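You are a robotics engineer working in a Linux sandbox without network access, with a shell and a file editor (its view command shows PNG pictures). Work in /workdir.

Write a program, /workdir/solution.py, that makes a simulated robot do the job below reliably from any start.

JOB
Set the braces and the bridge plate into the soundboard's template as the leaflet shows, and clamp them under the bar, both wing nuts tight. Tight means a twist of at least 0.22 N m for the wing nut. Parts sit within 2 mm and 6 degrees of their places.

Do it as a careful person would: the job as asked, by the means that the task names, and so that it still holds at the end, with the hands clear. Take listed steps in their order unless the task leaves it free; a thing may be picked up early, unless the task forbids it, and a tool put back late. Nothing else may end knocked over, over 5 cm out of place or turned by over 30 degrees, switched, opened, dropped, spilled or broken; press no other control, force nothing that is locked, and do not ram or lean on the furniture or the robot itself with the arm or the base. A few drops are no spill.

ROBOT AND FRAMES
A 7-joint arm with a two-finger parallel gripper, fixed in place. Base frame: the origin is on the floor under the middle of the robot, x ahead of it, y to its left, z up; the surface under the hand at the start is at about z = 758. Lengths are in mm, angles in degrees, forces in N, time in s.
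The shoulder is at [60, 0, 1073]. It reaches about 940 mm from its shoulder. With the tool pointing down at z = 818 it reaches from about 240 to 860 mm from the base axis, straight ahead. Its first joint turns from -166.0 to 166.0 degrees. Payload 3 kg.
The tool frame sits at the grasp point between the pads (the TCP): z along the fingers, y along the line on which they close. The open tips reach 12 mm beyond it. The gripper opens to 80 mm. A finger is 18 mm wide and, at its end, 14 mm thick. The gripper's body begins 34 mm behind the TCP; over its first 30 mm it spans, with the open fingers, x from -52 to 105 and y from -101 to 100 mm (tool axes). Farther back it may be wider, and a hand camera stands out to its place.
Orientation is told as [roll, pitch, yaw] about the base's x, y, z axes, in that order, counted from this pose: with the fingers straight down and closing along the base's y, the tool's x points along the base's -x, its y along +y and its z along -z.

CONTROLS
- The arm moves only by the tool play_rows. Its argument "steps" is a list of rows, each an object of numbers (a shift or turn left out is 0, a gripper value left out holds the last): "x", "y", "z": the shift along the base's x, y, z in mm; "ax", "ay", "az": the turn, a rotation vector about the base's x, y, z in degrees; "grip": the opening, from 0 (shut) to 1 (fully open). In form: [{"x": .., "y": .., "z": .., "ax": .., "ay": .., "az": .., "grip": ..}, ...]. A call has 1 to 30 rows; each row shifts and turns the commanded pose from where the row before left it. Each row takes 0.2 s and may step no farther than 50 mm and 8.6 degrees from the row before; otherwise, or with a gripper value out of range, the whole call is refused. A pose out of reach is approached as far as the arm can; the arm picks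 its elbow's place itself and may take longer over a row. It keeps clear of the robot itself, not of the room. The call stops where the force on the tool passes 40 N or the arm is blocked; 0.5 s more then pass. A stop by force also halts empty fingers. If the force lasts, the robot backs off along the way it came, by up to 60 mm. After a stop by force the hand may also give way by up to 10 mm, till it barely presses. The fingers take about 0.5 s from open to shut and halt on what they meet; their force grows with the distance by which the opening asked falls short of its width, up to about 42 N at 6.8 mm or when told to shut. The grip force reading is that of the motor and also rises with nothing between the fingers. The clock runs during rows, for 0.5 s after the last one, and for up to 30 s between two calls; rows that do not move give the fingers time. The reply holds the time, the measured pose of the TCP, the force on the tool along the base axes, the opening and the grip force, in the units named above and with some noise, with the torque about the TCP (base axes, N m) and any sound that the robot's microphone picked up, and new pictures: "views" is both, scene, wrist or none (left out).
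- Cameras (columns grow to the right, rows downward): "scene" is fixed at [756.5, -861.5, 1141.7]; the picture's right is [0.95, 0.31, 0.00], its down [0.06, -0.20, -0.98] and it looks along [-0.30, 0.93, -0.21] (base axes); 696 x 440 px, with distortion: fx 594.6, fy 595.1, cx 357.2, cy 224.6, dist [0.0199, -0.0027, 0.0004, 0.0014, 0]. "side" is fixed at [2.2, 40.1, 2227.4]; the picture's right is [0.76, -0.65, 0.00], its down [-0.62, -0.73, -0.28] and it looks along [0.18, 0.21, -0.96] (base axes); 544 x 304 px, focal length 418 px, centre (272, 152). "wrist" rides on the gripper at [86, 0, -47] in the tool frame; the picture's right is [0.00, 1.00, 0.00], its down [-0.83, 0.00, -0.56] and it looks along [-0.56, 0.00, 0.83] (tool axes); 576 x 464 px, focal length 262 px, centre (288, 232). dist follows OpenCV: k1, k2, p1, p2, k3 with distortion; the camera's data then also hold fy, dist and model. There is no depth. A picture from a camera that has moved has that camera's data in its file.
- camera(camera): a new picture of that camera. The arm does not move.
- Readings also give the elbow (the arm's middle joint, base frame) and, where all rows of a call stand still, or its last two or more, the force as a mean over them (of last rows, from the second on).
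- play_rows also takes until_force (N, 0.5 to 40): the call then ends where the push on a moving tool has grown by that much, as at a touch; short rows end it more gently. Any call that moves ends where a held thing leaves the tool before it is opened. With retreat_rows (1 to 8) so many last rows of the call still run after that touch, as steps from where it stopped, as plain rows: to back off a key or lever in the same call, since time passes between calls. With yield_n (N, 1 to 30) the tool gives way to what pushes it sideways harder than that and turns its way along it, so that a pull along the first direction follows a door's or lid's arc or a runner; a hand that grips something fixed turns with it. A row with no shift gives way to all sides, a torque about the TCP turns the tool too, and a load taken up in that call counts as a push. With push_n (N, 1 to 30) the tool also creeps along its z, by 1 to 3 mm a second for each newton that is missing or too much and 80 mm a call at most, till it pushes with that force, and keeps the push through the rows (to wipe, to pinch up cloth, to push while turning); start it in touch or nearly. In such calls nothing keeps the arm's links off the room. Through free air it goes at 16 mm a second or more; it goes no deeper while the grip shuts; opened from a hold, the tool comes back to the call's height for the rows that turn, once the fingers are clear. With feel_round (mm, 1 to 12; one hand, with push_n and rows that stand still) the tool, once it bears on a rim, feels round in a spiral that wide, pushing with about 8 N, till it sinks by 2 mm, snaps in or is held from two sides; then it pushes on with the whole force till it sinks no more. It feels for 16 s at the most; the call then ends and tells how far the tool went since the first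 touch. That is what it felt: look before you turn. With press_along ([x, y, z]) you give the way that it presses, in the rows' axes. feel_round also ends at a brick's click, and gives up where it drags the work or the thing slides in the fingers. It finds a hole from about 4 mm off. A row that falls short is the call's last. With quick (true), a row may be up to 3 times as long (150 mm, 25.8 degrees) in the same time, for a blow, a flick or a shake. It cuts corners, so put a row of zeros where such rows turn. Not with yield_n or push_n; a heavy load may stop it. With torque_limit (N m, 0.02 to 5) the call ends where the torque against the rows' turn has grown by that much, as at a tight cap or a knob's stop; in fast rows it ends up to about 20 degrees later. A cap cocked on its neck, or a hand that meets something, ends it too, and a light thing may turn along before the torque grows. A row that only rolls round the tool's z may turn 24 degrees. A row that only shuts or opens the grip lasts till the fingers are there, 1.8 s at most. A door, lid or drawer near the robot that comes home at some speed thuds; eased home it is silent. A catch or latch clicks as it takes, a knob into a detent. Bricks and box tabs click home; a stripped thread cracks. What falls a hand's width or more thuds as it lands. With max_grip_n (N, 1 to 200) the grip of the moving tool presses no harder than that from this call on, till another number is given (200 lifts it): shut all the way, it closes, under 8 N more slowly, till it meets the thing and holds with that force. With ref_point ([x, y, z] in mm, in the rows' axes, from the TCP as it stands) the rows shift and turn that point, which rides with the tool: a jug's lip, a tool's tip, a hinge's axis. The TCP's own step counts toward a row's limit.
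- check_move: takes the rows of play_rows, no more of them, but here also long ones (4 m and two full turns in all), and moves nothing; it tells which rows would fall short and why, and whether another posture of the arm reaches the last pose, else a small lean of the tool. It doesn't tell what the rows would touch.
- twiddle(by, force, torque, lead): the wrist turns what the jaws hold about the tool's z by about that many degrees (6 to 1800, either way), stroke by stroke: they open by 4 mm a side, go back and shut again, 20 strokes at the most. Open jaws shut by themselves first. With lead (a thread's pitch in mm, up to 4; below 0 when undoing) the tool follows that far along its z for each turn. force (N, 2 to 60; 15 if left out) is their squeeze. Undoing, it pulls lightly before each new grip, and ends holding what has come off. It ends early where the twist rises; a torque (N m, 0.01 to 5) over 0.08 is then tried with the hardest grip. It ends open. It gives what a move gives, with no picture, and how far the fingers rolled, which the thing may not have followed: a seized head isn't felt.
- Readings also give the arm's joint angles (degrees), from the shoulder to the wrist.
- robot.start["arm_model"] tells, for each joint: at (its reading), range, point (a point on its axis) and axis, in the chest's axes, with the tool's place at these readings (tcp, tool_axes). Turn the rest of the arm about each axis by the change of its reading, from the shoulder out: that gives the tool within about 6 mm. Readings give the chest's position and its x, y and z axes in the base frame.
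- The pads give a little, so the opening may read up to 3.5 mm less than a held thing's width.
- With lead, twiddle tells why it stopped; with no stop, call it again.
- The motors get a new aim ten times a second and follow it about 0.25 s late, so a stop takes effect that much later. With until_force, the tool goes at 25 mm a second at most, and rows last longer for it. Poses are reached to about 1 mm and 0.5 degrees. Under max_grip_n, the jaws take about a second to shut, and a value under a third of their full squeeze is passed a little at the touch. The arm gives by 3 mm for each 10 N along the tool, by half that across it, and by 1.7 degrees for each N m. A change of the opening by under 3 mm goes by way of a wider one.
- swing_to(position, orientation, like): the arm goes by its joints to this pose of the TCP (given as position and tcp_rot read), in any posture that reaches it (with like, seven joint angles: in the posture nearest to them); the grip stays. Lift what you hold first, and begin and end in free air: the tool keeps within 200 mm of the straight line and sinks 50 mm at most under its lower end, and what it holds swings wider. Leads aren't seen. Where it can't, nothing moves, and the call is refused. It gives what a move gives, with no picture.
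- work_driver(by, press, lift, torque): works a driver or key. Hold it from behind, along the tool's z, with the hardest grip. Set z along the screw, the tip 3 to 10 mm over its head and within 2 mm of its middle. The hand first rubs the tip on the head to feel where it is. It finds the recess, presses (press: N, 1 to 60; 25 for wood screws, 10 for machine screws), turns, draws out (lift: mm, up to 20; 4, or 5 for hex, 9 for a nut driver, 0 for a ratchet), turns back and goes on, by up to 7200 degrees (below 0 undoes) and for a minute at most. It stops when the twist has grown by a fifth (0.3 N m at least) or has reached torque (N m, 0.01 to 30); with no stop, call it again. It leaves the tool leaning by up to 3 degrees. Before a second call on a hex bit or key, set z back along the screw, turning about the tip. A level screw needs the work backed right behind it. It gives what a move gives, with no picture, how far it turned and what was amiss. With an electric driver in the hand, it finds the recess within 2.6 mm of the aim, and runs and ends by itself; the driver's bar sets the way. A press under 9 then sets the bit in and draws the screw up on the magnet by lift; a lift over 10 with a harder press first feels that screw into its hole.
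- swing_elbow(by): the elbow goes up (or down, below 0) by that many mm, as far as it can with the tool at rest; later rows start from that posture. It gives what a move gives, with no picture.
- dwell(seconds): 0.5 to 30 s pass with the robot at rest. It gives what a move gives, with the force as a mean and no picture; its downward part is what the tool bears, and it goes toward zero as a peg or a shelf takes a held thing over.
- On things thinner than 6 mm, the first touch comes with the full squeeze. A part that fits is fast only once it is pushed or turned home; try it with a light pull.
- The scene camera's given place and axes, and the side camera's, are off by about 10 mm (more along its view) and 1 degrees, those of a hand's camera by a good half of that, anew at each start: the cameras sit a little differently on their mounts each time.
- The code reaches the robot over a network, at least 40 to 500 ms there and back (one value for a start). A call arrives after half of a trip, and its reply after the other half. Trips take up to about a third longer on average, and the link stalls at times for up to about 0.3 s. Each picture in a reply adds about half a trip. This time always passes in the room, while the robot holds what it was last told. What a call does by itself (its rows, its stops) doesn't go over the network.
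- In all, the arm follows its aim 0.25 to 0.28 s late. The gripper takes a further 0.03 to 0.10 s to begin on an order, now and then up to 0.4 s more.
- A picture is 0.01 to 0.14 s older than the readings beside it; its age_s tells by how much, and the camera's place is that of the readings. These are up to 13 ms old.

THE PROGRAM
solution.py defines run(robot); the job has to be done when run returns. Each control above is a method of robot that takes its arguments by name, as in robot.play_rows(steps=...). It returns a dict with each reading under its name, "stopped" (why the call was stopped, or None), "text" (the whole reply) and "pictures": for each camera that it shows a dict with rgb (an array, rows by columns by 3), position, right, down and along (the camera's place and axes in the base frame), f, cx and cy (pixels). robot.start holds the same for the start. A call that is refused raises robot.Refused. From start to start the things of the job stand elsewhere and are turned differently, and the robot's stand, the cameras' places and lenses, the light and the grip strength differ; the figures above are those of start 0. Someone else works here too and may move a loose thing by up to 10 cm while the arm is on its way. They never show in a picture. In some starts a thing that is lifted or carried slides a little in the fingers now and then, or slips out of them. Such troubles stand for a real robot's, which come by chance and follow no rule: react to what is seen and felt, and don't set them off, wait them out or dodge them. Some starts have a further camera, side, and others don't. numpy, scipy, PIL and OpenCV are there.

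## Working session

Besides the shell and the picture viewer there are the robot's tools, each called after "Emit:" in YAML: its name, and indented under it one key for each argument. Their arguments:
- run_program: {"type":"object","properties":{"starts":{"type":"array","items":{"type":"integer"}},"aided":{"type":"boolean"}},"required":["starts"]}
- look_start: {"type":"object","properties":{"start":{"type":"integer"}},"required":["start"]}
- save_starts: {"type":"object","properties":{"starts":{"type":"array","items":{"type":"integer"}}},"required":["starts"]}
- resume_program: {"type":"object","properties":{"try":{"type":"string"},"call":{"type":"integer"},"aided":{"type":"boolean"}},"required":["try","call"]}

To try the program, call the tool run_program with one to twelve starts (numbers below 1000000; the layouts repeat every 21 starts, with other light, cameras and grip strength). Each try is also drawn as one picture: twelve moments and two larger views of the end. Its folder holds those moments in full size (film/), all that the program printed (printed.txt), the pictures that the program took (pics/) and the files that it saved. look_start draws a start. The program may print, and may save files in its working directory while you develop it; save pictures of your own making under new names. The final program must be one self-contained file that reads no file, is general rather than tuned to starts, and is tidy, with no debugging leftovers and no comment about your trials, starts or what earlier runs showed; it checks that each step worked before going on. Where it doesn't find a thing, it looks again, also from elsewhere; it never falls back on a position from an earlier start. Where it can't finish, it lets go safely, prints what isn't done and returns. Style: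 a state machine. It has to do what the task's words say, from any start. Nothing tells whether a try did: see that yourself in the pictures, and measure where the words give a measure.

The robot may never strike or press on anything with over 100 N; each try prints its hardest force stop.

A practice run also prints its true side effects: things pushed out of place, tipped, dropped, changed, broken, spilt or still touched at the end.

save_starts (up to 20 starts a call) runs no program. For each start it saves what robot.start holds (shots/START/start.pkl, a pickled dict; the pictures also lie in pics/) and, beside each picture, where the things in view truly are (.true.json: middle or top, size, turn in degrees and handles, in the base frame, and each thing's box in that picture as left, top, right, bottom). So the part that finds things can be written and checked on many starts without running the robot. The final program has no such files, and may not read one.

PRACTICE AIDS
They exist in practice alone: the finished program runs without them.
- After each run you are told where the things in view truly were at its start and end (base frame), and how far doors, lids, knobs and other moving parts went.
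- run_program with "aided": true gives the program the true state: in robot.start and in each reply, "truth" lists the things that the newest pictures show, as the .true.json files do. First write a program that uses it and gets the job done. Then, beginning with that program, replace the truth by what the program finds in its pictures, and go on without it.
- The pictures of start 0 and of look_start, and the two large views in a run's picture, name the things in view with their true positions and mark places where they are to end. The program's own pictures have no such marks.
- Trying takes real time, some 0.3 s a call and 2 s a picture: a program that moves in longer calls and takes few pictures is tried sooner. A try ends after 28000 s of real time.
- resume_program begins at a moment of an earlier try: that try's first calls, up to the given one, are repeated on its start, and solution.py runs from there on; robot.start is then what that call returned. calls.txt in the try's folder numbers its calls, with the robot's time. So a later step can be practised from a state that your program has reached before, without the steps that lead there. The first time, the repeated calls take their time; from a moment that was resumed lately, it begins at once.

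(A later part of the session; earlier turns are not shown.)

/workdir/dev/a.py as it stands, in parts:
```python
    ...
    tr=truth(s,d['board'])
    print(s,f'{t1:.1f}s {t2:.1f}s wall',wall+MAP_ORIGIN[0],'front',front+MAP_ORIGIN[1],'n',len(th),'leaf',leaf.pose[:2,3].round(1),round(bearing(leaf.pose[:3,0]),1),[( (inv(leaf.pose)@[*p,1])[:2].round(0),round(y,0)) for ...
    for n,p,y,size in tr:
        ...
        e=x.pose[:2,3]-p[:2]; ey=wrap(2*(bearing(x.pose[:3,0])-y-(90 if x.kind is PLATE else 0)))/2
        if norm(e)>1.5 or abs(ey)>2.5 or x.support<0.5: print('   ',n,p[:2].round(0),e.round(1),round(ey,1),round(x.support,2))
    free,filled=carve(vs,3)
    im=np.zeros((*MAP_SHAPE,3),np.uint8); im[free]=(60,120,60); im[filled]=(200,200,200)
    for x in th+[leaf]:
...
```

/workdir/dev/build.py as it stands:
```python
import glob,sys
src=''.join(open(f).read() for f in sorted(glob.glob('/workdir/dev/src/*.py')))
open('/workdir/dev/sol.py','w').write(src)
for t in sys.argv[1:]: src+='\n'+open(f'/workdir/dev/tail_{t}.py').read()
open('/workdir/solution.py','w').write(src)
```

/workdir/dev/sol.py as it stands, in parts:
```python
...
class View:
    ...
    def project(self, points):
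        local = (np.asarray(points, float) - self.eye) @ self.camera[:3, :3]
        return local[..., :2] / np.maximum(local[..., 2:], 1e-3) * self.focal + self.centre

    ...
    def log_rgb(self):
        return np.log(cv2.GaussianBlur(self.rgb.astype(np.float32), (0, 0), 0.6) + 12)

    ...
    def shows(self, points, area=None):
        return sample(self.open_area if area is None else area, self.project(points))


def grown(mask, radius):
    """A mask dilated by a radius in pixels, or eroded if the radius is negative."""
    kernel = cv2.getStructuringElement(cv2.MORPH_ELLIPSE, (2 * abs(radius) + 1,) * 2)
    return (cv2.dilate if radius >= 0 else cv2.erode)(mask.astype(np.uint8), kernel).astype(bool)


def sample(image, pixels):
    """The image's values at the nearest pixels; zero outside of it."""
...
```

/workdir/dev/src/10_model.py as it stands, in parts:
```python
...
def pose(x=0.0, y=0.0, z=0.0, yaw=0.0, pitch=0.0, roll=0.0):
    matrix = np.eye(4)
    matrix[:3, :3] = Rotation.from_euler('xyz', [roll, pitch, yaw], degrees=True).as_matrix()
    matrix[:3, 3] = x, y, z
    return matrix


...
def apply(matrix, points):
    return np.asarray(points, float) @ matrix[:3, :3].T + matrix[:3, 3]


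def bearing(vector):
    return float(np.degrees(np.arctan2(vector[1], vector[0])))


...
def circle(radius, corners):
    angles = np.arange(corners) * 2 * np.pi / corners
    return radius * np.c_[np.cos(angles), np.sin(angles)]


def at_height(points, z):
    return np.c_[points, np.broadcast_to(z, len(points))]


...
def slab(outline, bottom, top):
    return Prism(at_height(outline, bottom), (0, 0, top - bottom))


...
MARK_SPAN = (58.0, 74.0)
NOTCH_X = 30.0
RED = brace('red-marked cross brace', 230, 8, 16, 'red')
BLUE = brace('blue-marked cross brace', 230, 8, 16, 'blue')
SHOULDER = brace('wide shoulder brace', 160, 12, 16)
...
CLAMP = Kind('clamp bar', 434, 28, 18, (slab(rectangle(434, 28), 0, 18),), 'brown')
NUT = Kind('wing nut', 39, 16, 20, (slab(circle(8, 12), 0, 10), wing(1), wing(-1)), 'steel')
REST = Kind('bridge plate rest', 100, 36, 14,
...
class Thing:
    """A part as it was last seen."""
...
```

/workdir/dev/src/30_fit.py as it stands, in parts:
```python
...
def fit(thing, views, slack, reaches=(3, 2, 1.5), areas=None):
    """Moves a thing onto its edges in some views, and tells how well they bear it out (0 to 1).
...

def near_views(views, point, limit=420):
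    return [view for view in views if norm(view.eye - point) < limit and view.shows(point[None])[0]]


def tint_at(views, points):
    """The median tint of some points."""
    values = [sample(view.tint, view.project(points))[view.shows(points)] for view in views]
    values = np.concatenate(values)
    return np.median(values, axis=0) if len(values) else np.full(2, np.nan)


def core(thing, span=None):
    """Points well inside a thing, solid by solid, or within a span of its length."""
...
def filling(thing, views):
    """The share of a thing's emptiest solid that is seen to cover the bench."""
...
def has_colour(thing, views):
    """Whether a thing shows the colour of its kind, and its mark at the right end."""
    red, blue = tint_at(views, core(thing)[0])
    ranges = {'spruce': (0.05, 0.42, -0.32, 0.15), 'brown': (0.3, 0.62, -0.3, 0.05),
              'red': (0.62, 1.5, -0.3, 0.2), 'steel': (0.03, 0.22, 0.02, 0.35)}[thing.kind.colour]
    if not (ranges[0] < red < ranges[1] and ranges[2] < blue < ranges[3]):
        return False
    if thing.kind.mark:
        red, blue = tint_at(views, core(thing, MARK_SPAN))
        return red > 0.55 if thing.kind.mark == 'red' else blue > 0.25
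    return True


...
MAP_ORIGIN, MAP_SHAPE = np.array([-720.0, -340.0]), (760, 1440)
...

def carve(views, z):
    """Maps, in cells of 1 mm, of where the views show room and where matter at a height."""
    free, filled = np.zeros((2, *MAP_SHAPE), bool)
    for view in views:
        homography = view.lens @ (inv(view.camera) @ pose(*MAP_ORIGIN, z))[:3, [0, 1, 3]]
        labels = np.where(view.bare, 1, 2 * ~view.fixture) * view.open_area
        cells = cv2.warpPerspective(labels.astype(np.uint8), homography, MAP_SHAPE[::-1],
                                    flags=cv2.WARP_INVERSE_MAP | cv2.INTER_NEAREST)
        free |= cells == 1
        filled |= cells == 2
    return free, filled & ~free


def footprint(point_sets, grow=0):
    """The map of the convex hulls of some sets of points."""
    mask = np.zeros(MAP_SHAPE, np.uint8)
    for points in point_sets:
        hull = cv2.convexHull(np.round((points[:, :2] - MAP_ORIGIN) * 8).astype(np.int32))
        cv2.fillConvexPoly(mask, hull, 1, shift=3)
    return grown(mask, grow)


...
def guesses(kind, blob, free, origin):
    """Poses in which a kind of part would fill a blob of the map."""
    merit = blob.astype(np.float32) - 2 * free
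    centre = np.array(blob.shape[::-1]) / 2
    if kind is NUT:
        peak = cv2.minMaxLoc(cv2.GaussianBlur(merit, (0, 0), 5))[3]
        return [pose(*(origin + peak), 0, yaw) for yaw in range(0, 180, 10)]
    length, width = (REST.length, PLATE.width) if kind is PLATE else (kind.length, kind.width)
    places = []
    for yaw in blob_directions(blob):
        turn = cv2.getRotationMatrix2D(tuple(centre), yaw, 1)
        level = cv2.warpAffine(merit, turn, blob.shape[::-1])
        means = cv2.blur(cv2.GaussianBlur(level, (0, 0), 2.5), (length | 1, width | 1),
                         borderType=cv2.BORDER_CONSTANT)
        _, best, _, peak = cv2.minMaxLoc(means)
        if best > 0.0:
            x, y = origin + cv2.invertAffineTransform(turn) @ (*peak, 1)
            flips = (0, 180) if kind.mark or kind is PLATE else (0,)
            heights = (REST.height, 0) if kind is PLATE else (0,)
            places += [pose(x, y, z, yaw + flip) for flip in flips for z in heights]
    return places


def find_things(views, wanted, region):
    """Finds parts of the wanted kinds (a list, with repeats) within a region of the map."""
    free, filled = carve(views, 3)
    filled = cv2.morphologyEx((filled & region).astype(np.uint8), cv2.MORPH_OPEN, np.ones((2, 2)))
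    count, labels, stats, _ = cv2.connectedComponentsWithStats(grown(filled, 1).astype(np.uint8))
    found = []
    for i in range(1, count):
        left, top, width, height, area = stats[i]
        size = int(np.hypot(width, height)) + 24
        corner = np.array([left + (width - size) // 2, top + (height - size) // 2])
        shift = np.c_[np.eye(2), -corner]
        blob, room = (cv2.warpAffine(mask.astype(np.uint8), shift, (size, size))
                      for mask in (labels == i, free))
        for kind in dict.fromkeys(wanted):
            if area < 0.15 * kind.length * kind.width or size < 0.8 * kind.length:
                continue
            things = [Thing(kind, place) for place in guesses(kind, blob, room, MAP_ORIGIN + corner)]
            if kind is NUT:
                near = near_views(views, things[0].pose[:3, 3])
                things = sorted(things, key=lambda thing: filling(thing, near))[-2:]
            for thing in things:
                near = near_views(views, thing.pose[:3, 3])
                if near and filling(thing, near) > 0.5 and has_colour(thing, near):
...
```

View /workdir/dev/t.png

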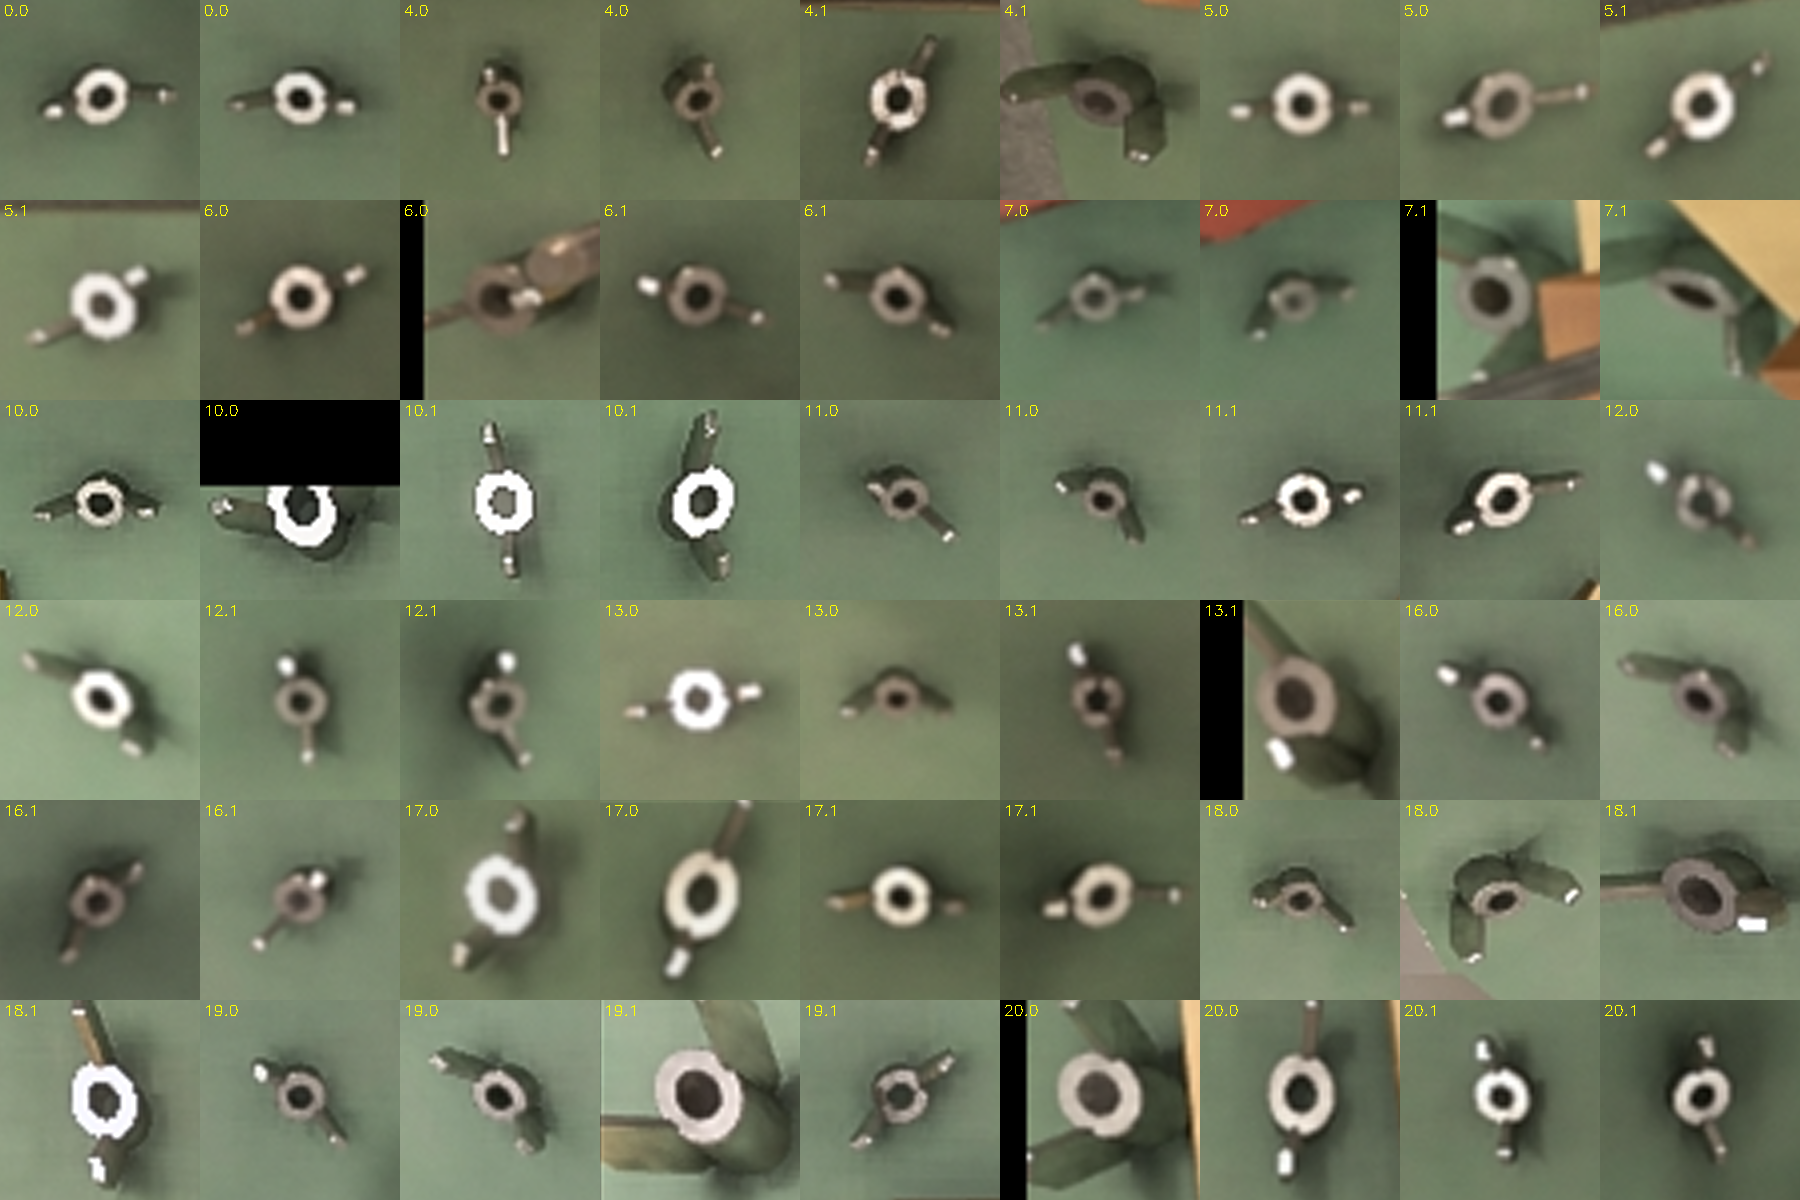

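```bash
cd /workdir; python3 - <<'E'
p='dev/src/30_fit.py'; s=open(p).read()
a=s.index('def carve'); b=s.index('def footprint')
s=s[:a]+'''def on_map(view, image, z):
    """Lays an image onto the map, whose cells are 1 mm wide, at a height."""
    homography = view.lens @ (inv(view.camera) @ pose(*MAP_ORIGIN, z))[:3, [0, 1, 3]]
    blend = cv2.INTER_NEAREST if image.dtype == np.uint8 else cv2.INTER_LINEAR
    return cv2.warpPerspective(image, homography, MAP_SHAPE[::-1], flags=cv2.WARP_INVERSE_MAP | blend)


def carve(views, z):
    """Maps of where the views show room, and where matter, at a height."""
    free, filled = np.zeros((2, *MAP_SHAPE), bool)
    for view in views:
        labels = np.where(view.bare, 1, 2 * ~view.fixture) * view.open_area
        cells = on_map(view, labels.astype(np.uint8), z)
        free |= cells == 1
        filled |= cells == 2
    return free, filled & ~free


'''+s[b:]
s=s.replace('''    if kind is NUT:
        peak = cv2.minMaxLoc(cv2.GaussianBlur(merit, (0, 0), 5))[3]
        return [pose(*(origin + peak), 0, yaw) for yaw in range(0, 180, 10)]
''','')
s=s.replace('''            if kind is NUT:
                near = near_views(views, things[0].pose[:3, 3])
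                things = sorted(things, key=lambda thing: filling(thing, near))[-2:]
''','')
s=s.replace('''            if area < 0.15 *''','''            if kind is NUT or area < 0.15 *''')
s=s.replace('''    found = []
    for i in range(1, count):''','''    found = find_nuts(views, region, 0) if NUT in wanted else []
    for i in range(1, count):''')
s=s.replace('''def find_things(''','''def find_nuts(views, region, floor):
    """A wing nut's flanks mirror the bench, so it is found by the grey ring round its hole."""
    ring = np.zeros((13, 13), np.uint8)
    ring[tuple(np.round(circle(6, 6) + 6).astype(int).T)] = 1
    total, weight = np.zeros((2, *MAP_SHAPE), np.float32)
    rows, columns = np.ogrid[:MAP_SHAPE[0], :MAP_SHAPE[1]]
    for view in views:
        x, y = view.eye[:2] - MAP_ORIGIN
        steep = (view.eye[2] ** 2 / (view.eye[2] ** 2 + (columns - x) ** 2 + (rows - y) ** 2)) ** 2
        light = cv2.blur(on_map(view, view.log_rgb[..., 0], floor + HUB_HEIGHT), (2, 2))
        seen = on_map(view, grown(view.open_area, -8).astype(np.uint8), floor + HUB_HEIGHT) * steep
        total += seen * np.clip(cv2.erode(light, ring) - light, 0, 0.6)
        weight += seen
    merit = cv2.GaussianBlur(total / (weight + 0.2), (0, 0), 1) * region
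    peaks = np.argwhere((merit > 0.06) & (merit == cv2.dilate(merit, np.ones((15, 15)))))
    found = []
    for row, column in sorted(peaks, key=lambda peak: -merit[tuple(peak)])[:25]:
        centre = pose(*(MAP_ORIGIN + (column, row)), floor + HUB_HEIGHT)
        near = near_views(views, centre[:3, 3])
        hub, round_about = (tint_at(near, apply(centre, at_height(circle(radius, 12), z)))
                            for radius, z in ((6, 0), (17, -HUB_HEIGHT)))
        if 0.04 < hub[0] < 0.25 and 0.02 < hub[1] < 0.3 and np.abs(round_about).max() < 0.06:
            nuts = [Thing(NUT, centre @ pose(z=-HUB_HEIGHT, yaw=yaw)) for yaw in range(0, 180, 6)]
            shown = np.array([wing_contrast(nut, near) for nut in nuts])
            nut = fit(nuts[shown.argmax()], near, (2, 2, 0, 0, 0, 4), (2, 1.5))[0]
            nut.dbg = (merit[row, column], shown.max() - np.median(shown), *hub, *round_about)
            found.append((nut, min(1.0, 4 * np.sqrt(merit[row, column] * (shown.max() - np.median(shown))))))
    return found


def wing_contrast(nut, views):
    """How much the upper edges of both wings stand out from what lies beside them."""
    edge = np.array([(11, 0, 15), (13, 0, 18), (15, 0, 20), (16.5, 0, 20), (18, 0, 19.5)])
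    contrasts = []
    for side in (-1, 1):
        points = [apply(nut.pose, edge * (side, 1, 1) + (0, y, 0)) for y in (0, -4, 4)]
        values = [[sample(view.log_rgb[..., 0], view.project(line)) for line in points] for view in views]
        on, left, right = np.moveaxis(values, 1, 0)
        contrasts.append(np.mean(np.clip(np.abs(on - (left + right) / 2), 0, 0.5)))
    return np.sqrt(np.prod(contrasts))


def find_things(''')
s=s.replace("def near_views(views, point, limit=420):\n    return [view for view in views if norm(view.eye - point) < limit and view.shows(point[None])[0]]",'''def near_views(views, point):
    """The views that show a point best."""
    showing = [view for view in views if view.shows(point[None], view.open_area & ~view.fixture)[0]]
    return sorted(showing, key=lambda view: norm((view.eye - point) * (1.5, 1.5, 1)))[:3]''')
s=s.replace("""    values = np.concatenate(values)
    return""","""    values = np.concatenate([np.zeros((0, 2)), *values])
    return""")
s=s.replace("""              'red': (0.62, 1.5, -0.3, 0.2), 'steel': (0.03, 0.22, 0.02, 0.35)}[thing.kind.colour]""","""              'red': (0.62, 1.5, -0.3, 0.2)}[thing.kind.colour]""")
open(p,'w').write(s)
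p='dev/src/10_model.py'; s=open(p).read()
s=s.replace("NOTCH_X = 30.0\n","NOTCH_X = 30.0\nHUB_HEIGHT = 10.0\n").replace("slab(circle(8, 12), 0, 10)","slab(circle(8, 12), 0, HUB_HEIGHT)")
open(p,'w').write(s)
p='dev/a.py'; s=open(p).read()
s=s.replace("norm(e)>1.5 or abs(ey)>2.5","norm(e)>2.2 or abs(ey)>3").replace("    free,filled=carve(vs,3)\n","""    for x,sup in find_things.all:
        true=any(norm(x.pose[:2,3]-p[:2])<10 and n==x.kind.name for n,p,_,_ in tr)
        if x.kind is NUT and (true or sup>0.25) : print('      nut',true,x.pose[:2,3].round(),round(sup,2),np.round(x.dbg,2))
        elif not true and sup>0.35: print('      false',x.kind.name,x.pose[:2,3].round(),round(sup,2),tint_at(near_views(vs,x.pose[:3,3]),core(x)[0]).round(2))
    free,filled=carve(vs,3)
""").replace(""",'leaf',leaf.pose[:2,3].round(1),round(bearing(leaf.pose[:3,0]),1),[( (inv(leaf.pose)@[*p,1])[:2].round(0),round(y,0)) for n,p,y,_ in tr if n=='leaflet'])""",")").replace("""wall',wall+MAP_ORIGIN[0],'front',front+MAP_ORIGIN[1],""","',")
open(p,'w').write(s)
E
python3 dev/build.py survey; cd dev; (python3 a.py `seq 0 10` > /tmp/a1 & python3 a.py `seq 11 20` > /tmp/a2; wait); cat /tmp/a1 /tmp/a2
```

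```text
0 3.4s 8.5s  n 14
   MISSING wing nut [251. 290.  10.] [('wing nut', np.float32(0.65))]
      nut True [ 362. -153.] 1.0 [0.5  0.21 0.14 0.17 0.02 0.02]
      nut False [648. -79.] 0.58 [0.44 0.05 0.15 0.16 0.01 0.01]
      nut True [251. 289.] 0.65 [0.31 0.08 0.16 0.08 0.02 0.  ]
      nut False [654. -30.] 0.97 [ 0.28  0.21  0.14  0.16 -0.    0.  ]
      nut False [667. -79.] 0.43 [0.12 0.1  0.16 0.15 0.05 0.03]
      nut False [722. -79.] 0.34 [0.12 0.06 0.16 0.15 0.05 0.03]
      nut False [ 351. -156.] 0.34 [0.12 0.06 0.06 0.04 0.02 0.01]
      nut False [707. -79.] 0.36 [0.11 0.07 0.16 0.15 0.06 0.03]
      false short tone bar [-333.  -18.] 0.38 [ 0.26 -0.1 ]
      false finger brace [-335.   54.] 0.4 [ 0.29 -0.13]
      false long tone bar [-284.   32.] 0.39 [ 0.25 -0.08]
      false long tone bar [-284.   17.] 0.37 [ 0.25 -0.09]
      false long tone bar [-284.   37.] 0.39 [ 0.25 -0.08]
      false long tone bar [270. -51.] 0.39 [ 0.17 -0.02]
1 4.1s 10.7s  n 14
      nut True [462.  25.] 1.0 [ 0.45  0.2   0.14  0.15 -0.01  0.  ]
      nut True [ 456. -149.] 1.0 [0.4  0.22 0.16 0.12 0.01 0.02]
      nut False [648. -80.] 0.76 [0.37 0.1  0.15 0.16 0.01 0.01]
      nut False [654. -29.] 0.77 [ 0.37  0.1   0.14  0.14 -0.   -0.  ]
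      nut False [667. -78.] 0.61 [0.27 0.09 0.16 0.16 0.05 0.03]
      nut False [688. -80.] 0.63 [0.26 0.09 0.16 0.16 0.04 0.02]
      nut False [678. -78.] 0.62 [0.26 0.09 0.16 0.16 0.06 0.03]
      nut False [709. -77.] 0.52 [0.26 0.06 0.16 0.16 0.05 0.04]
      nut False [699. -77.] 0.51 [0.24 0.07 0.16 0.16 0.04 0.04]
      nut False [721. -77.] 0.84 [0.23 0.19 0.16 0.15 0.04 0.03]
      nut False [ 26. 198.] 0.58 [0.15 0.13 0.15 0.02 0.02 0.  ]
      nut False [ 40. 200.] 0.52 [ 0.13  0.12  0.14  0.03  0.01 -0.  ]
      false short tone bar [-322.  -54.] 0.41 [ 0.26 -0.08]
      false blue-marked cross brace [-260.   42.] 0.91 [ 0.25 -0.09]
      false long tone bar [-265.   77.] 0.43 [ 0.28 -0.12]
      false finger brace [-271.  128.] 0.54 [ 0.31 -0.13]
      false finger brace [685. -26.] 0.65 [0.21 0.05]
      false short tone bar [-479.   89.] 0.35 [ 0.31 -0.2 ]
2 3.6s 12.1s  n 14
    bridge plate [305. 182.] [ 1.1 -0. ] -0.1 0.43
      nut True [411. -65.] 1.0 [0.46 0.18 0.14 0.2  0.01 0.01]
      nut True [501.  -9.] 1.0 [0.4  0.16 0.15 0.13 0.02 0.01]
      nut False [651. -79.] 0.6 [0.39 0.06 0.16 0.16 0.02 0.02]
      nut False [655. -31.] 0.5 [ 0.25  0.06  0.16  0.15 -0.01 -0.  ]
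      nut False [400. -66.] 0.3 [0.08 0.08 0.06 0.04 0.01 0.01]
      false long tone bar [-247.  -14.] 0.36 [ 0.26 -0.09]
      false short tone bar [-246.   72.] 0.37 [ 0.26 -0.1 ]
      false long tone bar [-272.   21.] 0.53 [ 0.24 -0.08]
      false finger brace [678. -28.] 0.4 [0.2  0.12]
3 6.7s 12.2s  n 14
      nut False [648. -78.] 0.57 [0.44 0.05 0.15 0.15 0.01 0.01]
      nut True [429. 124.] 1.0 [ 0.43  0.16  0.16  0.09 -0.01 -0.  ]
      nut True [248. 183.] 1.0 [ 0.4   0.15  0.15  0.07  0.01 -0.01]
      nut False [654. -30.] 0.64 [ 0.32  0.08  0.15  0.14 -0.    0.01]
      nut False [668. -78.] 0.48 [0.16 0.09 0.15 0.15 0.03 0.03]
      nut False [686. -78.] 0.41 [0.16 0.07 0.15 0.15 0.04 0.04]
      nut False [722. -78.] 0.31 [0.16 0.04 0.15 0.15 0.03 0.03]
      nut False [678. -78.] 0.42 [0.14 0.08 0.16 0.15 0.03 0.03]
      nut False [707. -78.] 0.48 [0.14 0.1  0.16 0.15 0.03 0.03]
      nut False [699. -78.] 0.36 [0.14 0.06 0.15 0.15 0.03 0.04]
      false long tone bar [-265. -105.] 0.4 [ 0.21 -0.06]
      false finger brace [-260.   15.] 0.55 [ 0.27 -0.09]
4 4.2s 10.3s  n 14
      nut True [ 239. -216.] 0.93 [0.49 0.11 0.16 0.15 0.02 0.01]
      nut True [309. 205.] 1.0 [0.41 0.18 0.15 0.09 0.01 0.  ]
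      nut False [649. -82.] 0.52 [0.36 0.05 0.15 0.17 0.01 0.01]
      nut False [654. -30.] 0.7 [ 0.33  0.09  0.14  0.15 -0.   -0.  ]
      nut False [708. -79.] 0.34 [0.13 0.05 0.15 0.16 0.06 0.03]
      nut False [698. -81.] 0.43 [0.13 0.09 0.15 0.16 0.06 0.03]
      nut False [721. -80.] 0.38 [0.13 0.07 0.16 0.16 0.05 0.03]
      nut False [667. -79.] 0.44 [0.12 0.1  0.15 0.16 0.05 0.03]
      false finger brace [673. -28.] 0.37 [0.19 0.1 ]
5 4.1s 8.7s  n 14
    bridge plate [373. -45.] [-0.6  1. ] 0.5 0.37
      nut True [ 403. -217.] 1.0 [0.49 0.24 0.11 0.22 0.01 0.02]
      nut True [278.  47.] 1.0 [0.4  0.18 0.15 0.13 0.01 0.01]
      nut False [650. -78.] 0.52 [0.35 0.05 0.15 0.16 0.01 0.01]
      nut False [654. -30.] 0.71 [ 0.29  0.11  0.14  0.16 -0.    0.  ]
      nut False [667. -78.] 0.37 [0.09 0.1  0.16 0.15 0.06 0.05]
      false long tone bar [-320.  -46.] 0.49 [ 0.26 -0.09]
      false short tone bar [-320.  -65.] 0.68 [ 0.26 -0.08]
      false flat neck graft [697. -80.] 0.35 [0.16 0.15]
6 3.3s 8.7s  n 14
      nut True [380.  63.] 1.0 [0.49 0.24 0.16 0.12 0.01 0.01]
      nut True [273.  31.] 1.0 [0.46 0.18 0.16 0.12 0.02 0.01]
      nut False [648. -81.] 0.48 [0.35 0.04 0.16 0.14 0.01 0.02]
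      nut False [654. -31.] 0.58 [ 0.27  0.08  0.15  0.13 -0.01 -0.  ]
      false long tone bar [-341.   -6.] 0.44 [ 0.26 -0.12]
      false short tone bar [-342.   13.] 0.38 [ 0.26 -0.12]
      false short tone bar [-296.   43.] 0.39 [ 0.27 -0.13]
      false short tone bar [-296.   46.] 0.39 [ 0.27 -0.12]
      false finger brace [689. -27.] 0.41 [0.22 0.07]
7 3.1s 10.6s  n 14
   MISSING wing nut [332. 127.  10.] [('wing nut', np.float32(0.65))]
      nut True [251.  -5.] 1.0 [0.49 0.21 0.16 0.14 0.01 0.  ]
      nut False [647. -78.] 0.51 [0.34 0.05 0.16 0.15 0.01 0.01]
      nut True [334. 126.] 0.65 [0.24 0.11 0.16 0.08 0.02 0.01]
      nut False [654. -29.] 0.66 [ 0.21  0.13  0.16  0.14 -0.01 -0.01]
      false long tone bar [-276.   -1.] 0.6 [ 0.25 -0.1 ]
      false long tone bar [-272.  -17.] 0.54 [ 0.26 -0.09]
      false short tone bar [-280.   16.] 0.63 [ 0.26 -0.09]
      false short tone bar [-284.   34.] 0.4 [ 0.26 -0.09]
      false short tone bar [-268.  -33.] 0.44 [ 0.26 -0.09]
      false flat neck graft [698. -77.] 0.39 [0.16 0.15]
      false flat neck graft [698. -77.] 0.37 [0.16 0.15]
      false finger brace [689. -25.] 0.44 [0.19 0.08]
8 2.8s 10.1s  n 14
      nut True [ 268. -181.] 1.0 [0.51 0.29 0.14 0.15 0.01 0.01]
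      nut True [456. 151.] 1.0 [ 0.48  0.24  0.14  0.09 -0.01  0.  ]
      nut False [648. -79.] 0.53 [0.37 0.05 0.13 0.17 0.01 0.01]
      nut False [654. -30.] 1.0 [0.35 0.2  0.09 0.19 0.   0.01]
      nut False [677. -77.] 0.67 [0.25 0.11 0.14 0.16 0.05 0.02]
      nut False [699. -78.] 0.61 [0.25 0.09 0.14 0.16 0.04 0.02]
      nut False [721. -78.] 0.54 [0.25 0.07 0.14 0.16 0.04 0.02]
      nut False [708. -78.] 0.59 [0.25 0.09 0.14 0.16 0.04 0.03]
      nut False [667. -78.] 0.63 [0.25 0.1  0.14 0.16 0.04 0.02]
      nut False [688. -77.] 0.62 [0.24 0.1  0.14 0.16 0.04 0.02]
      nut False [ 32. 188.] 0.59 [ 0.16  0.13  0.08  0.02  0.   -0.01]
      nut False [ 22. 190.] 0.61 [ 0.16  0.15  0.07  0.03  0.01 -0.01]
      false long tone bar [-294.  -53.] 0.52 [ 0.2  -0.05]
      false long tone bar [-288.    8.] 0.49 [ 0.22 -0.06]
      false short tone bar [-295.  -63.] 0.47 [ 0.19 -0.04]
      false long tone bar [-239.   12.] 0.54 [ 0.21 -0.06]
      false short tone bar [-238.   26.] 0.36 [ 0.2  -0.06]
      false short tone bar [-241.  -12.] 0.41 [ 0.2  -0.06]
      false short tone bar [-238.   19.] 0.63 [ 0.2  -0.06]
      false finger brace [-234.   57.] 0.36 [ 0.2  -0.06]
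      false finger brace [693. -30.] 0.6 [0.17 0.04]
      false flat neck graft [ 96. 379.] 0.39 [ 0.31 -0.12]
9 4.2s 10.7s  n 14
   MISSING wing nut [509.  -6.  11.] [('wing nut', np.float32(0.69))]
      nut False [647. -82.] 0.53 [0.44 0.04 0.15 0.17 0.02 0.02]
      nut True [ 452. -181.] 1.0 [0.41 0.28 0.15 0.14 0.02 0.01]
      nut True [509.  -6.] 0.69 [0.29 0.1  0.14 0.11 0.01 0.02]
      nut False [654. -32.] 1.0 [ 0.28  0.25  0.14  0.18 -0.    0.01]
      nut False [717. -79.] 0.33 [0.13 0.05 0.16 0.14 0.05 0.04]
      nut False [ 463. -183.] 0.3 [0.13 0.04 0.05 0.04 0.02 0.01]
      nut False [ 441. -180.] 0.5 [0.12 0.13 0.07 0.04 0.01 0.01]
      nut False [667. -79.] 0.4 [0.12 0.08 0.15 0.16 0.05 0.04]
      nut False [688. -80.] 0.41 [0.12 0.09 0.15 0.15 0.04 0.04]
      nut False [709. -79.] 0.36 [0.11 0.07 0.16 0.14 0.04 0.03]
      nut False [698. -79.] 0.39 [0.11 0.09 0.16 0.15 0.04 0.04]
      false long tone bar [-278. -103.] 0.46 [ 0.24 -0.06]
      false long tone bar [-282.  -60.] 0.5 [ 0.2  -0.08]
      false short tone bar [-280.  -75.] 0.5 [ 0.21 -0.07]
      false finger brace [684. -31.] 0.44 [0.21 0.02]
10 4.2s 8.7s  n 14
      nut True [ 328. -127.] 1.0 [0.5  0.26 0.15 0.14 0.02 0.01]
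      nut True [289. -19.] 1.0 [0.46 0.14 0.14 0.2  0.   0.  ]
      nut False [648. -80.] 0.64 [0.4  0.06 0.16 0.15 0.01 0.01]
      nut False [654. -31.] 1.0 [ 0.36  0.19  0.15  0.15 -0.    0.  ]
      nut False [718. -77.] 0.56 [0.21 0.09 0.17 0.14 0.04 0.03]
      nut False [667. -78.] 0.59 [0.2  0.11 0.16 0.15 0.04 0.02]
      nut False [ 317. -129.] 0.43 [0.2  0.06 0.06 0.04 0.02 0.01]
      nut False [707. -79.] 0.67 [0.2  0.14 0.17 0.14 0.05 0.04]
      false long tone bar [-258.  -73.] 0.47 [ 0.24 -0.07]
      false long tone bar [-407.  -53.] 0.36 [ 0.28 -0.12]
      false short tone bar [-408.  -71.] 0.44 [ 0.27 -0.12]
      false short tone bar [-483.  -11.] 0.39 [ 0.29 -0.18]
      false finger brace [687. -30.] 0.41 [0.22 0.05]
      false finger brace [-244.  387.] 0.4 [0.28 0.03]
11 3.0s 9.7s  n 14
      nut True [ 301. -166.] 1.0 [0.51 0.29 0.14 0.14 0.01 0.02]
      nut True [350. 204.] 1.0 [ 0.47  0.14  0.14  0.08  0.   -0.  ]
      nut False [648. -79.] 0.66 [0.41 0.07 0.16 0.16 0.01 0.01]
      nut False [653. -30.] 1.0 [ 0.32  0.19  0.13  0.15 -0.    0.  ]
      nut False [ 38. 204.] 0.59 [ 0.17  0.13  0.1   0.02  0.01 -0.  ]
      nut False [722. -82.] 0.41 [0.17 0.06 0.16 0.15 0.05 0.02]
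      nut False [677. -79.] 0.53 [0.17 0.11 0.16 0.15 0.04 0.02]
      nut False [709. -78.] 0.42 [0.16 0.07 0.16 0.15 0.05 0.03]
      nut False [667. -79.] 0.47 [0.15 0.09 0.16 0.15 0.04 0.03]
      nut False [ 313. -166.] 0.27 [0.12 0.04 0.07 0.03 0.02 0.01]
      nut False [109. 207.] 0.47 [ 0.12  0.12  0.16  0.1   0.02 -0.  ]
      false flat neck graft [697. -80.] 0.37 [0.16 0.15]
      false long tone bar [-394.   40.] 0.65 [ 0.27 -0.13]
      false long tone bar [-393.   20.] 0.4 [ 0.27 -0.11]
      false short tone bar [-395.   64.] 0.73 [ 0.27 -0.12]
      false short tone bar [-395.   69.] 0.64 [ 0.27 -0.13]
      false finger brace [-396.   99.] 0.38 [ 0.27 -0.13]
      false short tone bar [-323.  115.] 0.37 [ 0.26 -0.1 ]
      false flat neck graft [ 53. 385.] 0.36 [ 0.4 -0.1]
12 3.3s 8.2s  n 14
      nut True [296. 134.] 1.0 [ 0.45  0.23  0.16  0.09  0.01 -0.  ]
      nut True [ 444. -184.] 1.0 [0.39 0.16 0.14 0.14 0.01 0.01]
      nut False [648. -77.] 0.52 [0.35 0.05 0.15 0.16 0.01 0.01]
      nut False [654. -29.] 0.57 [ 0.25  0.08  0.13  0.15 -0.    0.01]
      nut False [722. -77.] 0.36 [0.1  0.08 0.16 0.15 0.05 0.06]
      nut False [709. -76.] 0.27 [0.1  0.05 0.16 0.15 0.05 0.04]
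      nut False [688. -77.] 0.33 [0.1  0.07 0.15 0.15 0.06 0.05]
      nut False [698. -77.] 0.34 [0.1  0.08 0.16 0.15 0.06 0.05]
      false short tone bar [-446.   68.] 0.51 [ 0.29 -0.18]
13 3.4s 11.2s  n 14
      nut True [475. -34.] 1.0 [0.5  0.24 0.14 0.15 0.02 0.02]
      nut True [ 259. -185.] 1.0 [0.46 0.18 0.16 0.13 0.01 0.01]
      nut False [648. -78.] 0.6 [0.44 0.05 0.16 0.15 0.02 0.01]
      nut False [653. -30.] 0.84 [ 0.26  0.17  0.14  0.14 -0.   -0.01]
      nut False [  3. 186.] 0.57 [0.12 0.17 0.15 0.02 0.02 0.  ]
      nut False [ 17. 187.] 0.37 [ 0.1   0.08  0.11  0.02  0.01 -0.  ]
      nut True [464. -35.] 0.38 [0.1  0.09 0.07 0.05 0.02 0.01]
      false finger brace [ 390. -195.] 0.39 [ 0.21 -0.04]
      false long tone bar [-300.    2.] 0.37 [ 0.26 -0.11]
      false finger brace [-300.   67.] 0.62 [ 0.27 -0.14]
      false long tone bar [-248.   12.] 0.43 [ 0.26 -0.11]
      false long tone bar [-251.  -56.] 0.42 [ 0.24 -0.08]
      false flat neck graft [697. -79.] 0.37 [0.16 0.14]
      false flat neck graft [697. -79.] 0.37 [0.16 0.14]
      false finger brace [682. -26.] 0.69 [0.19 0.12]
14 4.4s 12.4s  n 14
      nut True [489. -16.] 1.0 [0.51 0.17 0.14 0.13 0.02 0.02]
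      nut True [253.  55.] 1.0 [ 0.5   0.21  0.15  0.11  0.01 -0.01]
      nut False [647. -80.] 0.48 [0.44 0.03 0.13 0.17 0.02 0.01]
      nut False [654. -30.] 1.0 [ 0.3   0.22  0.1   0.16 -0.    0.  ]
      nut False [699. -78.] 0.46 [0.16 0.08 0.14 0.16 0.06 0.05]
      nut False [688. -78.] 0.44 [0.16 0.08 0.14 0.15 0.04 0.04]
      nut False [676. -78.] 0.45 [0.15 0.08 0.15 0.15 0.06 0.05]
      nut False [707. -78.] 0.53 [0.15 0.12 0.15 0.15 0.06 0.05]
      nut False [667. -78.] 0.42 [0.15 0.08 0.14 0.16 0.04 0.03]
      nut False [717. -78.] 0.34 [0.13 0.06 0.14 0.15 0.05 0.04]
      nut False [-98. 233.] 0.4 [0.12 0.08 0.11 0.02 0.01 0.01]
      false long tone bar [-280.    5.] 0.46 [ 0.24 -0.08]
      false long tone bar [-279.  -20.] 0.49 [ 0.23 -0.07]
      false short tone bar [-277.  -53.] 0.5 [ 0.22 -0.06]
      false short tone bar [-280.   10.] 0.46 [ 0.24 -0.09]
      false short tone bar [-278.  -39.] 0.55 [ 0.23 -0.06]
      false finger brace [-284.   64.] 0.51 [ 0.36 -0.11]
      false short tone bar [-243.   37.] 0.53 [ 0.26 -0.13]
      false finger brace [-241.   76.] 0.47 [ 0.27 -0.14]
      false finger brace [685. -30.] 0.43 [0.21 0.03]
15 4.5s 12.0s  n 14
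      nut True [447.  62.] 1.0 [ 0.49  0.13  0.14  0.1  -0.    0.01]
      nut False [648. -80.] 0.6 [0.45 0.05 0.13 0.16 0.01 0.01]
      nut True [525. -28.] 0.98 [0.43 0.14 0.12 0.12 0.01 0.02]
      nut False [654. -30.] 0.85 [ 0.27  0.16  0.1   0.17 -0.    0.01]
      nut False [722. -78.] 0.3 [0.17 0.03 0.14 0.15 0.05 0.04]
      nut False [667. -80.] 0.44 [0.16 0.08 0.14 0.16 0.02 0.02]
      nut False [687. -78.] 0.45 [0.16 0.08 0.14 0.15 0.05 0.04]
      nut False [677. -78.] 0.44 [0.15 0.08 0.14 0.16 0.05 0.05]
      nut False [709. -77.] 0.38 [0.14 0.07 0.14 0.15 0.06 0.05]
      nut False [696. -78.] 0.36 [0.13 0.06 0.14 0.15 0.04 0.03]
      nut False [ -8. 186.] 0.34 [ 0.11  0.07  0.15  0.1   0.04 -0.01]
16 4.0s 9.3s  n 14
      nut True [492.  60.] 1.0 [0.48 0.14 0.16 0.1  0.01 0.01]
      nut False [648. -79.] 0.46 [0.4  0.03 0.16 0.15 0.01 0.01]
      nut True [418. 133.] 1.0 [ 0.36  0.2   0.16  0.09 -0.01  0.  ]
      nut False [654. -30.] 0.54 [ 0.28  0.06  0.15  0.14 -0.01  0.  ]
      nut False [677. -78.] 0.39 [0.11 0.08 0.16 0.15 0.06 0.05]
      nut False [668. -79.] 0.39 [0.1  0.09 0.16 0.15 0.05 0.05]
      nut False [699. -77.] 0.27 [0.1  0.05 0.16 0.15 0.06 0.05]
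      nut False [-18. 212.] 0.31 [ 0.09  0.07  0.16  0.09 -0.01 -0.  ]
      nut False [-35. 213.] 0.34 [0.08 0.09 0.16 0.09 0.01 0.  ]
      false long tone bar [-325.  -39.] 0.37 [ 0.26 -0.09]
      false short tone bar [-327.  -62.] 0.39 [ 0.26 -0.08]
      false flat neck graft [698. -79.] 0.37 [0.16 0.15]
      false short tone bar [-246.   31.] 0.36 [ 0.24 -0.08]
17 2.7s 9.3s  n 14
      nut True [ 311. -173.] 1.0 [0.5  0.25 0.15 0.17 0.01 0.01]
      nut True [328. -64.] 1.0 [0.43 0.26 0.13 0.18 0.01 0.01]
      nut False [648. -78.] 0.66 [0.4  0.07 0.16 0.16 0.01 0.01]
      nut False [654. -30.] 0.52 [ 0.21  0.08  0.15  0.14 -0.01 -0.  ]
      nut False [ 300. -173.] 0.37 [0.13 0.07 0.08 0.03 0.01 0.01]
      nut False [689. -78.] 0.37 [0.1  0.09 0.16 0.15 0.06 0.05]
      nut False [ 30. 194.] 0.44 [0.1  0.12 0.07 0.03 0.01 0.  ]
      nut False [324. -75.] 0.39 [0.09 0.11 0.09 0.06 0.01 0.01]
      nut False [699. -77.] 0.27 [0.08 0.06 0.16 0.15 0.05 0.05]
      nut False [709. -78.] 0.31 [0.08 0.07 0.16 0.15 0.06 0.04]
      false short tone bar [-258.  -34.] 0.35 [ 0.27 -0.09]
      false finger brace [677. -26.] 0.4 [0.2  0.08]
18 3.4s 12.7s  n 14
      nut True [ 108. -199.] 1.0 [0.49 0.26 0.13 0.14 0.   0.01]
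      nut True [234. 222.] 1.0 [ 0.44  0.17  0.15  0.08  0.   -0.01]
      nut False [647. -80.] 0.62 [0.42 0.06 0.14 0.16 0.01 0.01]
      nut False [654. -30.] 0.76 [ 0.34  0.11  0.12  0.15 -0.    0.  ]
      nut False [722. -78.] 0.48 [0.2  0.08 0.15 0.15 0.04 0.02]
      nut False [677. -79.] 0.54 [0.19 0.09 0.15 0.16 0.04 0.02]
      nut False [688. -78.] 0.5 [0.19 0.08 0.15 0.16 0.05 0.03]
      nut False [707. -78.] 0.53 [0.19 0.09 0.15 0.16 0.05 0.03]
      nut False [667. -78.] 0.55 [0.18 0.1  0.15 0.16 0.05 0.04]
      nut False [699. -78.] 0.47 [0.17 0.08 0.15 0.16 0.05 0.03]
      nut False [ 35. 198.] 0.5 [ 0.17  0.09  0.13  0.02  0.   -0.01]
      nut False [  9. 196.] 0.51 [0.13 0.13 0.07 0.02 0.01 0.  ]
      nut False [ 82. 202.] 0.43 [ 0.12  0.1   0.15  0.06  0.02 -0.01]
      false long tone bar [-308.  -49.] 0.65 [ 0.24 -0.07]
      false short tone bar [-308.  -57.] 0.6 [ 0.24 -0.07]
      false long tone bar [-256.  -35.] 0.57 [ 0.23 -0.06]
      false long tone bar [-258.    6.] 0.44 [ 0.22 -0.08]
      false finger brace [ 91. 378.] 0.37 [0.33 0.04]
19 3.6s 9.8s  n 14
      nut True [442.  59.] 1.0 [ 0.5   0.17  0.14  0.09 -0.    0.01]
      nut True [ 224. -176.] 1.0 [0.44 0.23 0.15 0.13 0.01 0.  ]
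      nut False [648. -79.] 0.59 [0.42 0.05 0.14 0.14 0.01 0.01]
      nut False [654. -30.] 1.0 [ 0.33  0.2   0.11  0.13 -0.   -0.  ]
      nut False [717. -78.] 0.43 [0.15 0.08 0.14 0.13 0.05 0.03]
      false long tone bar [264. -88.] 0.36 [0.12 0.09]
      false long tone bar [-306.   19.] 0.43 [ 0.22 -0.08]
      false short tone bar [-306.   28.] 0.6 [ 0.22 -0.08]
      false short tone bar [-306.   31.] 0.58 [ 0.22 -0.08]
      false flat neck graft [698. -80.] 0.4 [0.13 0.13]
      false long tone bar [-337.   63.] 0.42 [ 0.25 -0.09]
      false short tone bar [-340.   23.] 0.5 [ 0.24 -0.07]
      false short tone bar [-339.   29.] 0.44 [ 0.24 -0.07]
      false finger brace [ 26. 393.] 0.38 [0.21 0.02]
      false wide shoulder brace [ 26. 351.] 0.37 [0.18 0.07]
20 3.3s 12.2s  n 14
      nut True [ 338. -167.] 1.0 [0.5  0.27 0.14 0.17 0.02 0.02]
      nut True [249. -95.] 1.0 [0.46 0.25 0.16 0.15 0.01 0.01]
      nut False [648. -79.] 0.64 [0.42 0.06 0.16 0.15 0.01 0.01]
      nut False [654. -30.] 0.5 [ 0.31  0.05  0.15  0.15 -0.01 -0.  ]
      nut False [717. -79.] 0.33 [0.11 0.06 0.16 0.15 0.06 0.04]
      false short tone bar [-250.  -78.] 0.53 [ 0.28 -0.12]
      false short tone bar [-276.  -62.] 0.45 [ 0.26 -0.09]
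      false short tone bar [-276.  -62.] 0.44 [ 0.26 -0.09]
      false finger brace [683. -27.] 0.55 [0.18 0.11]
```

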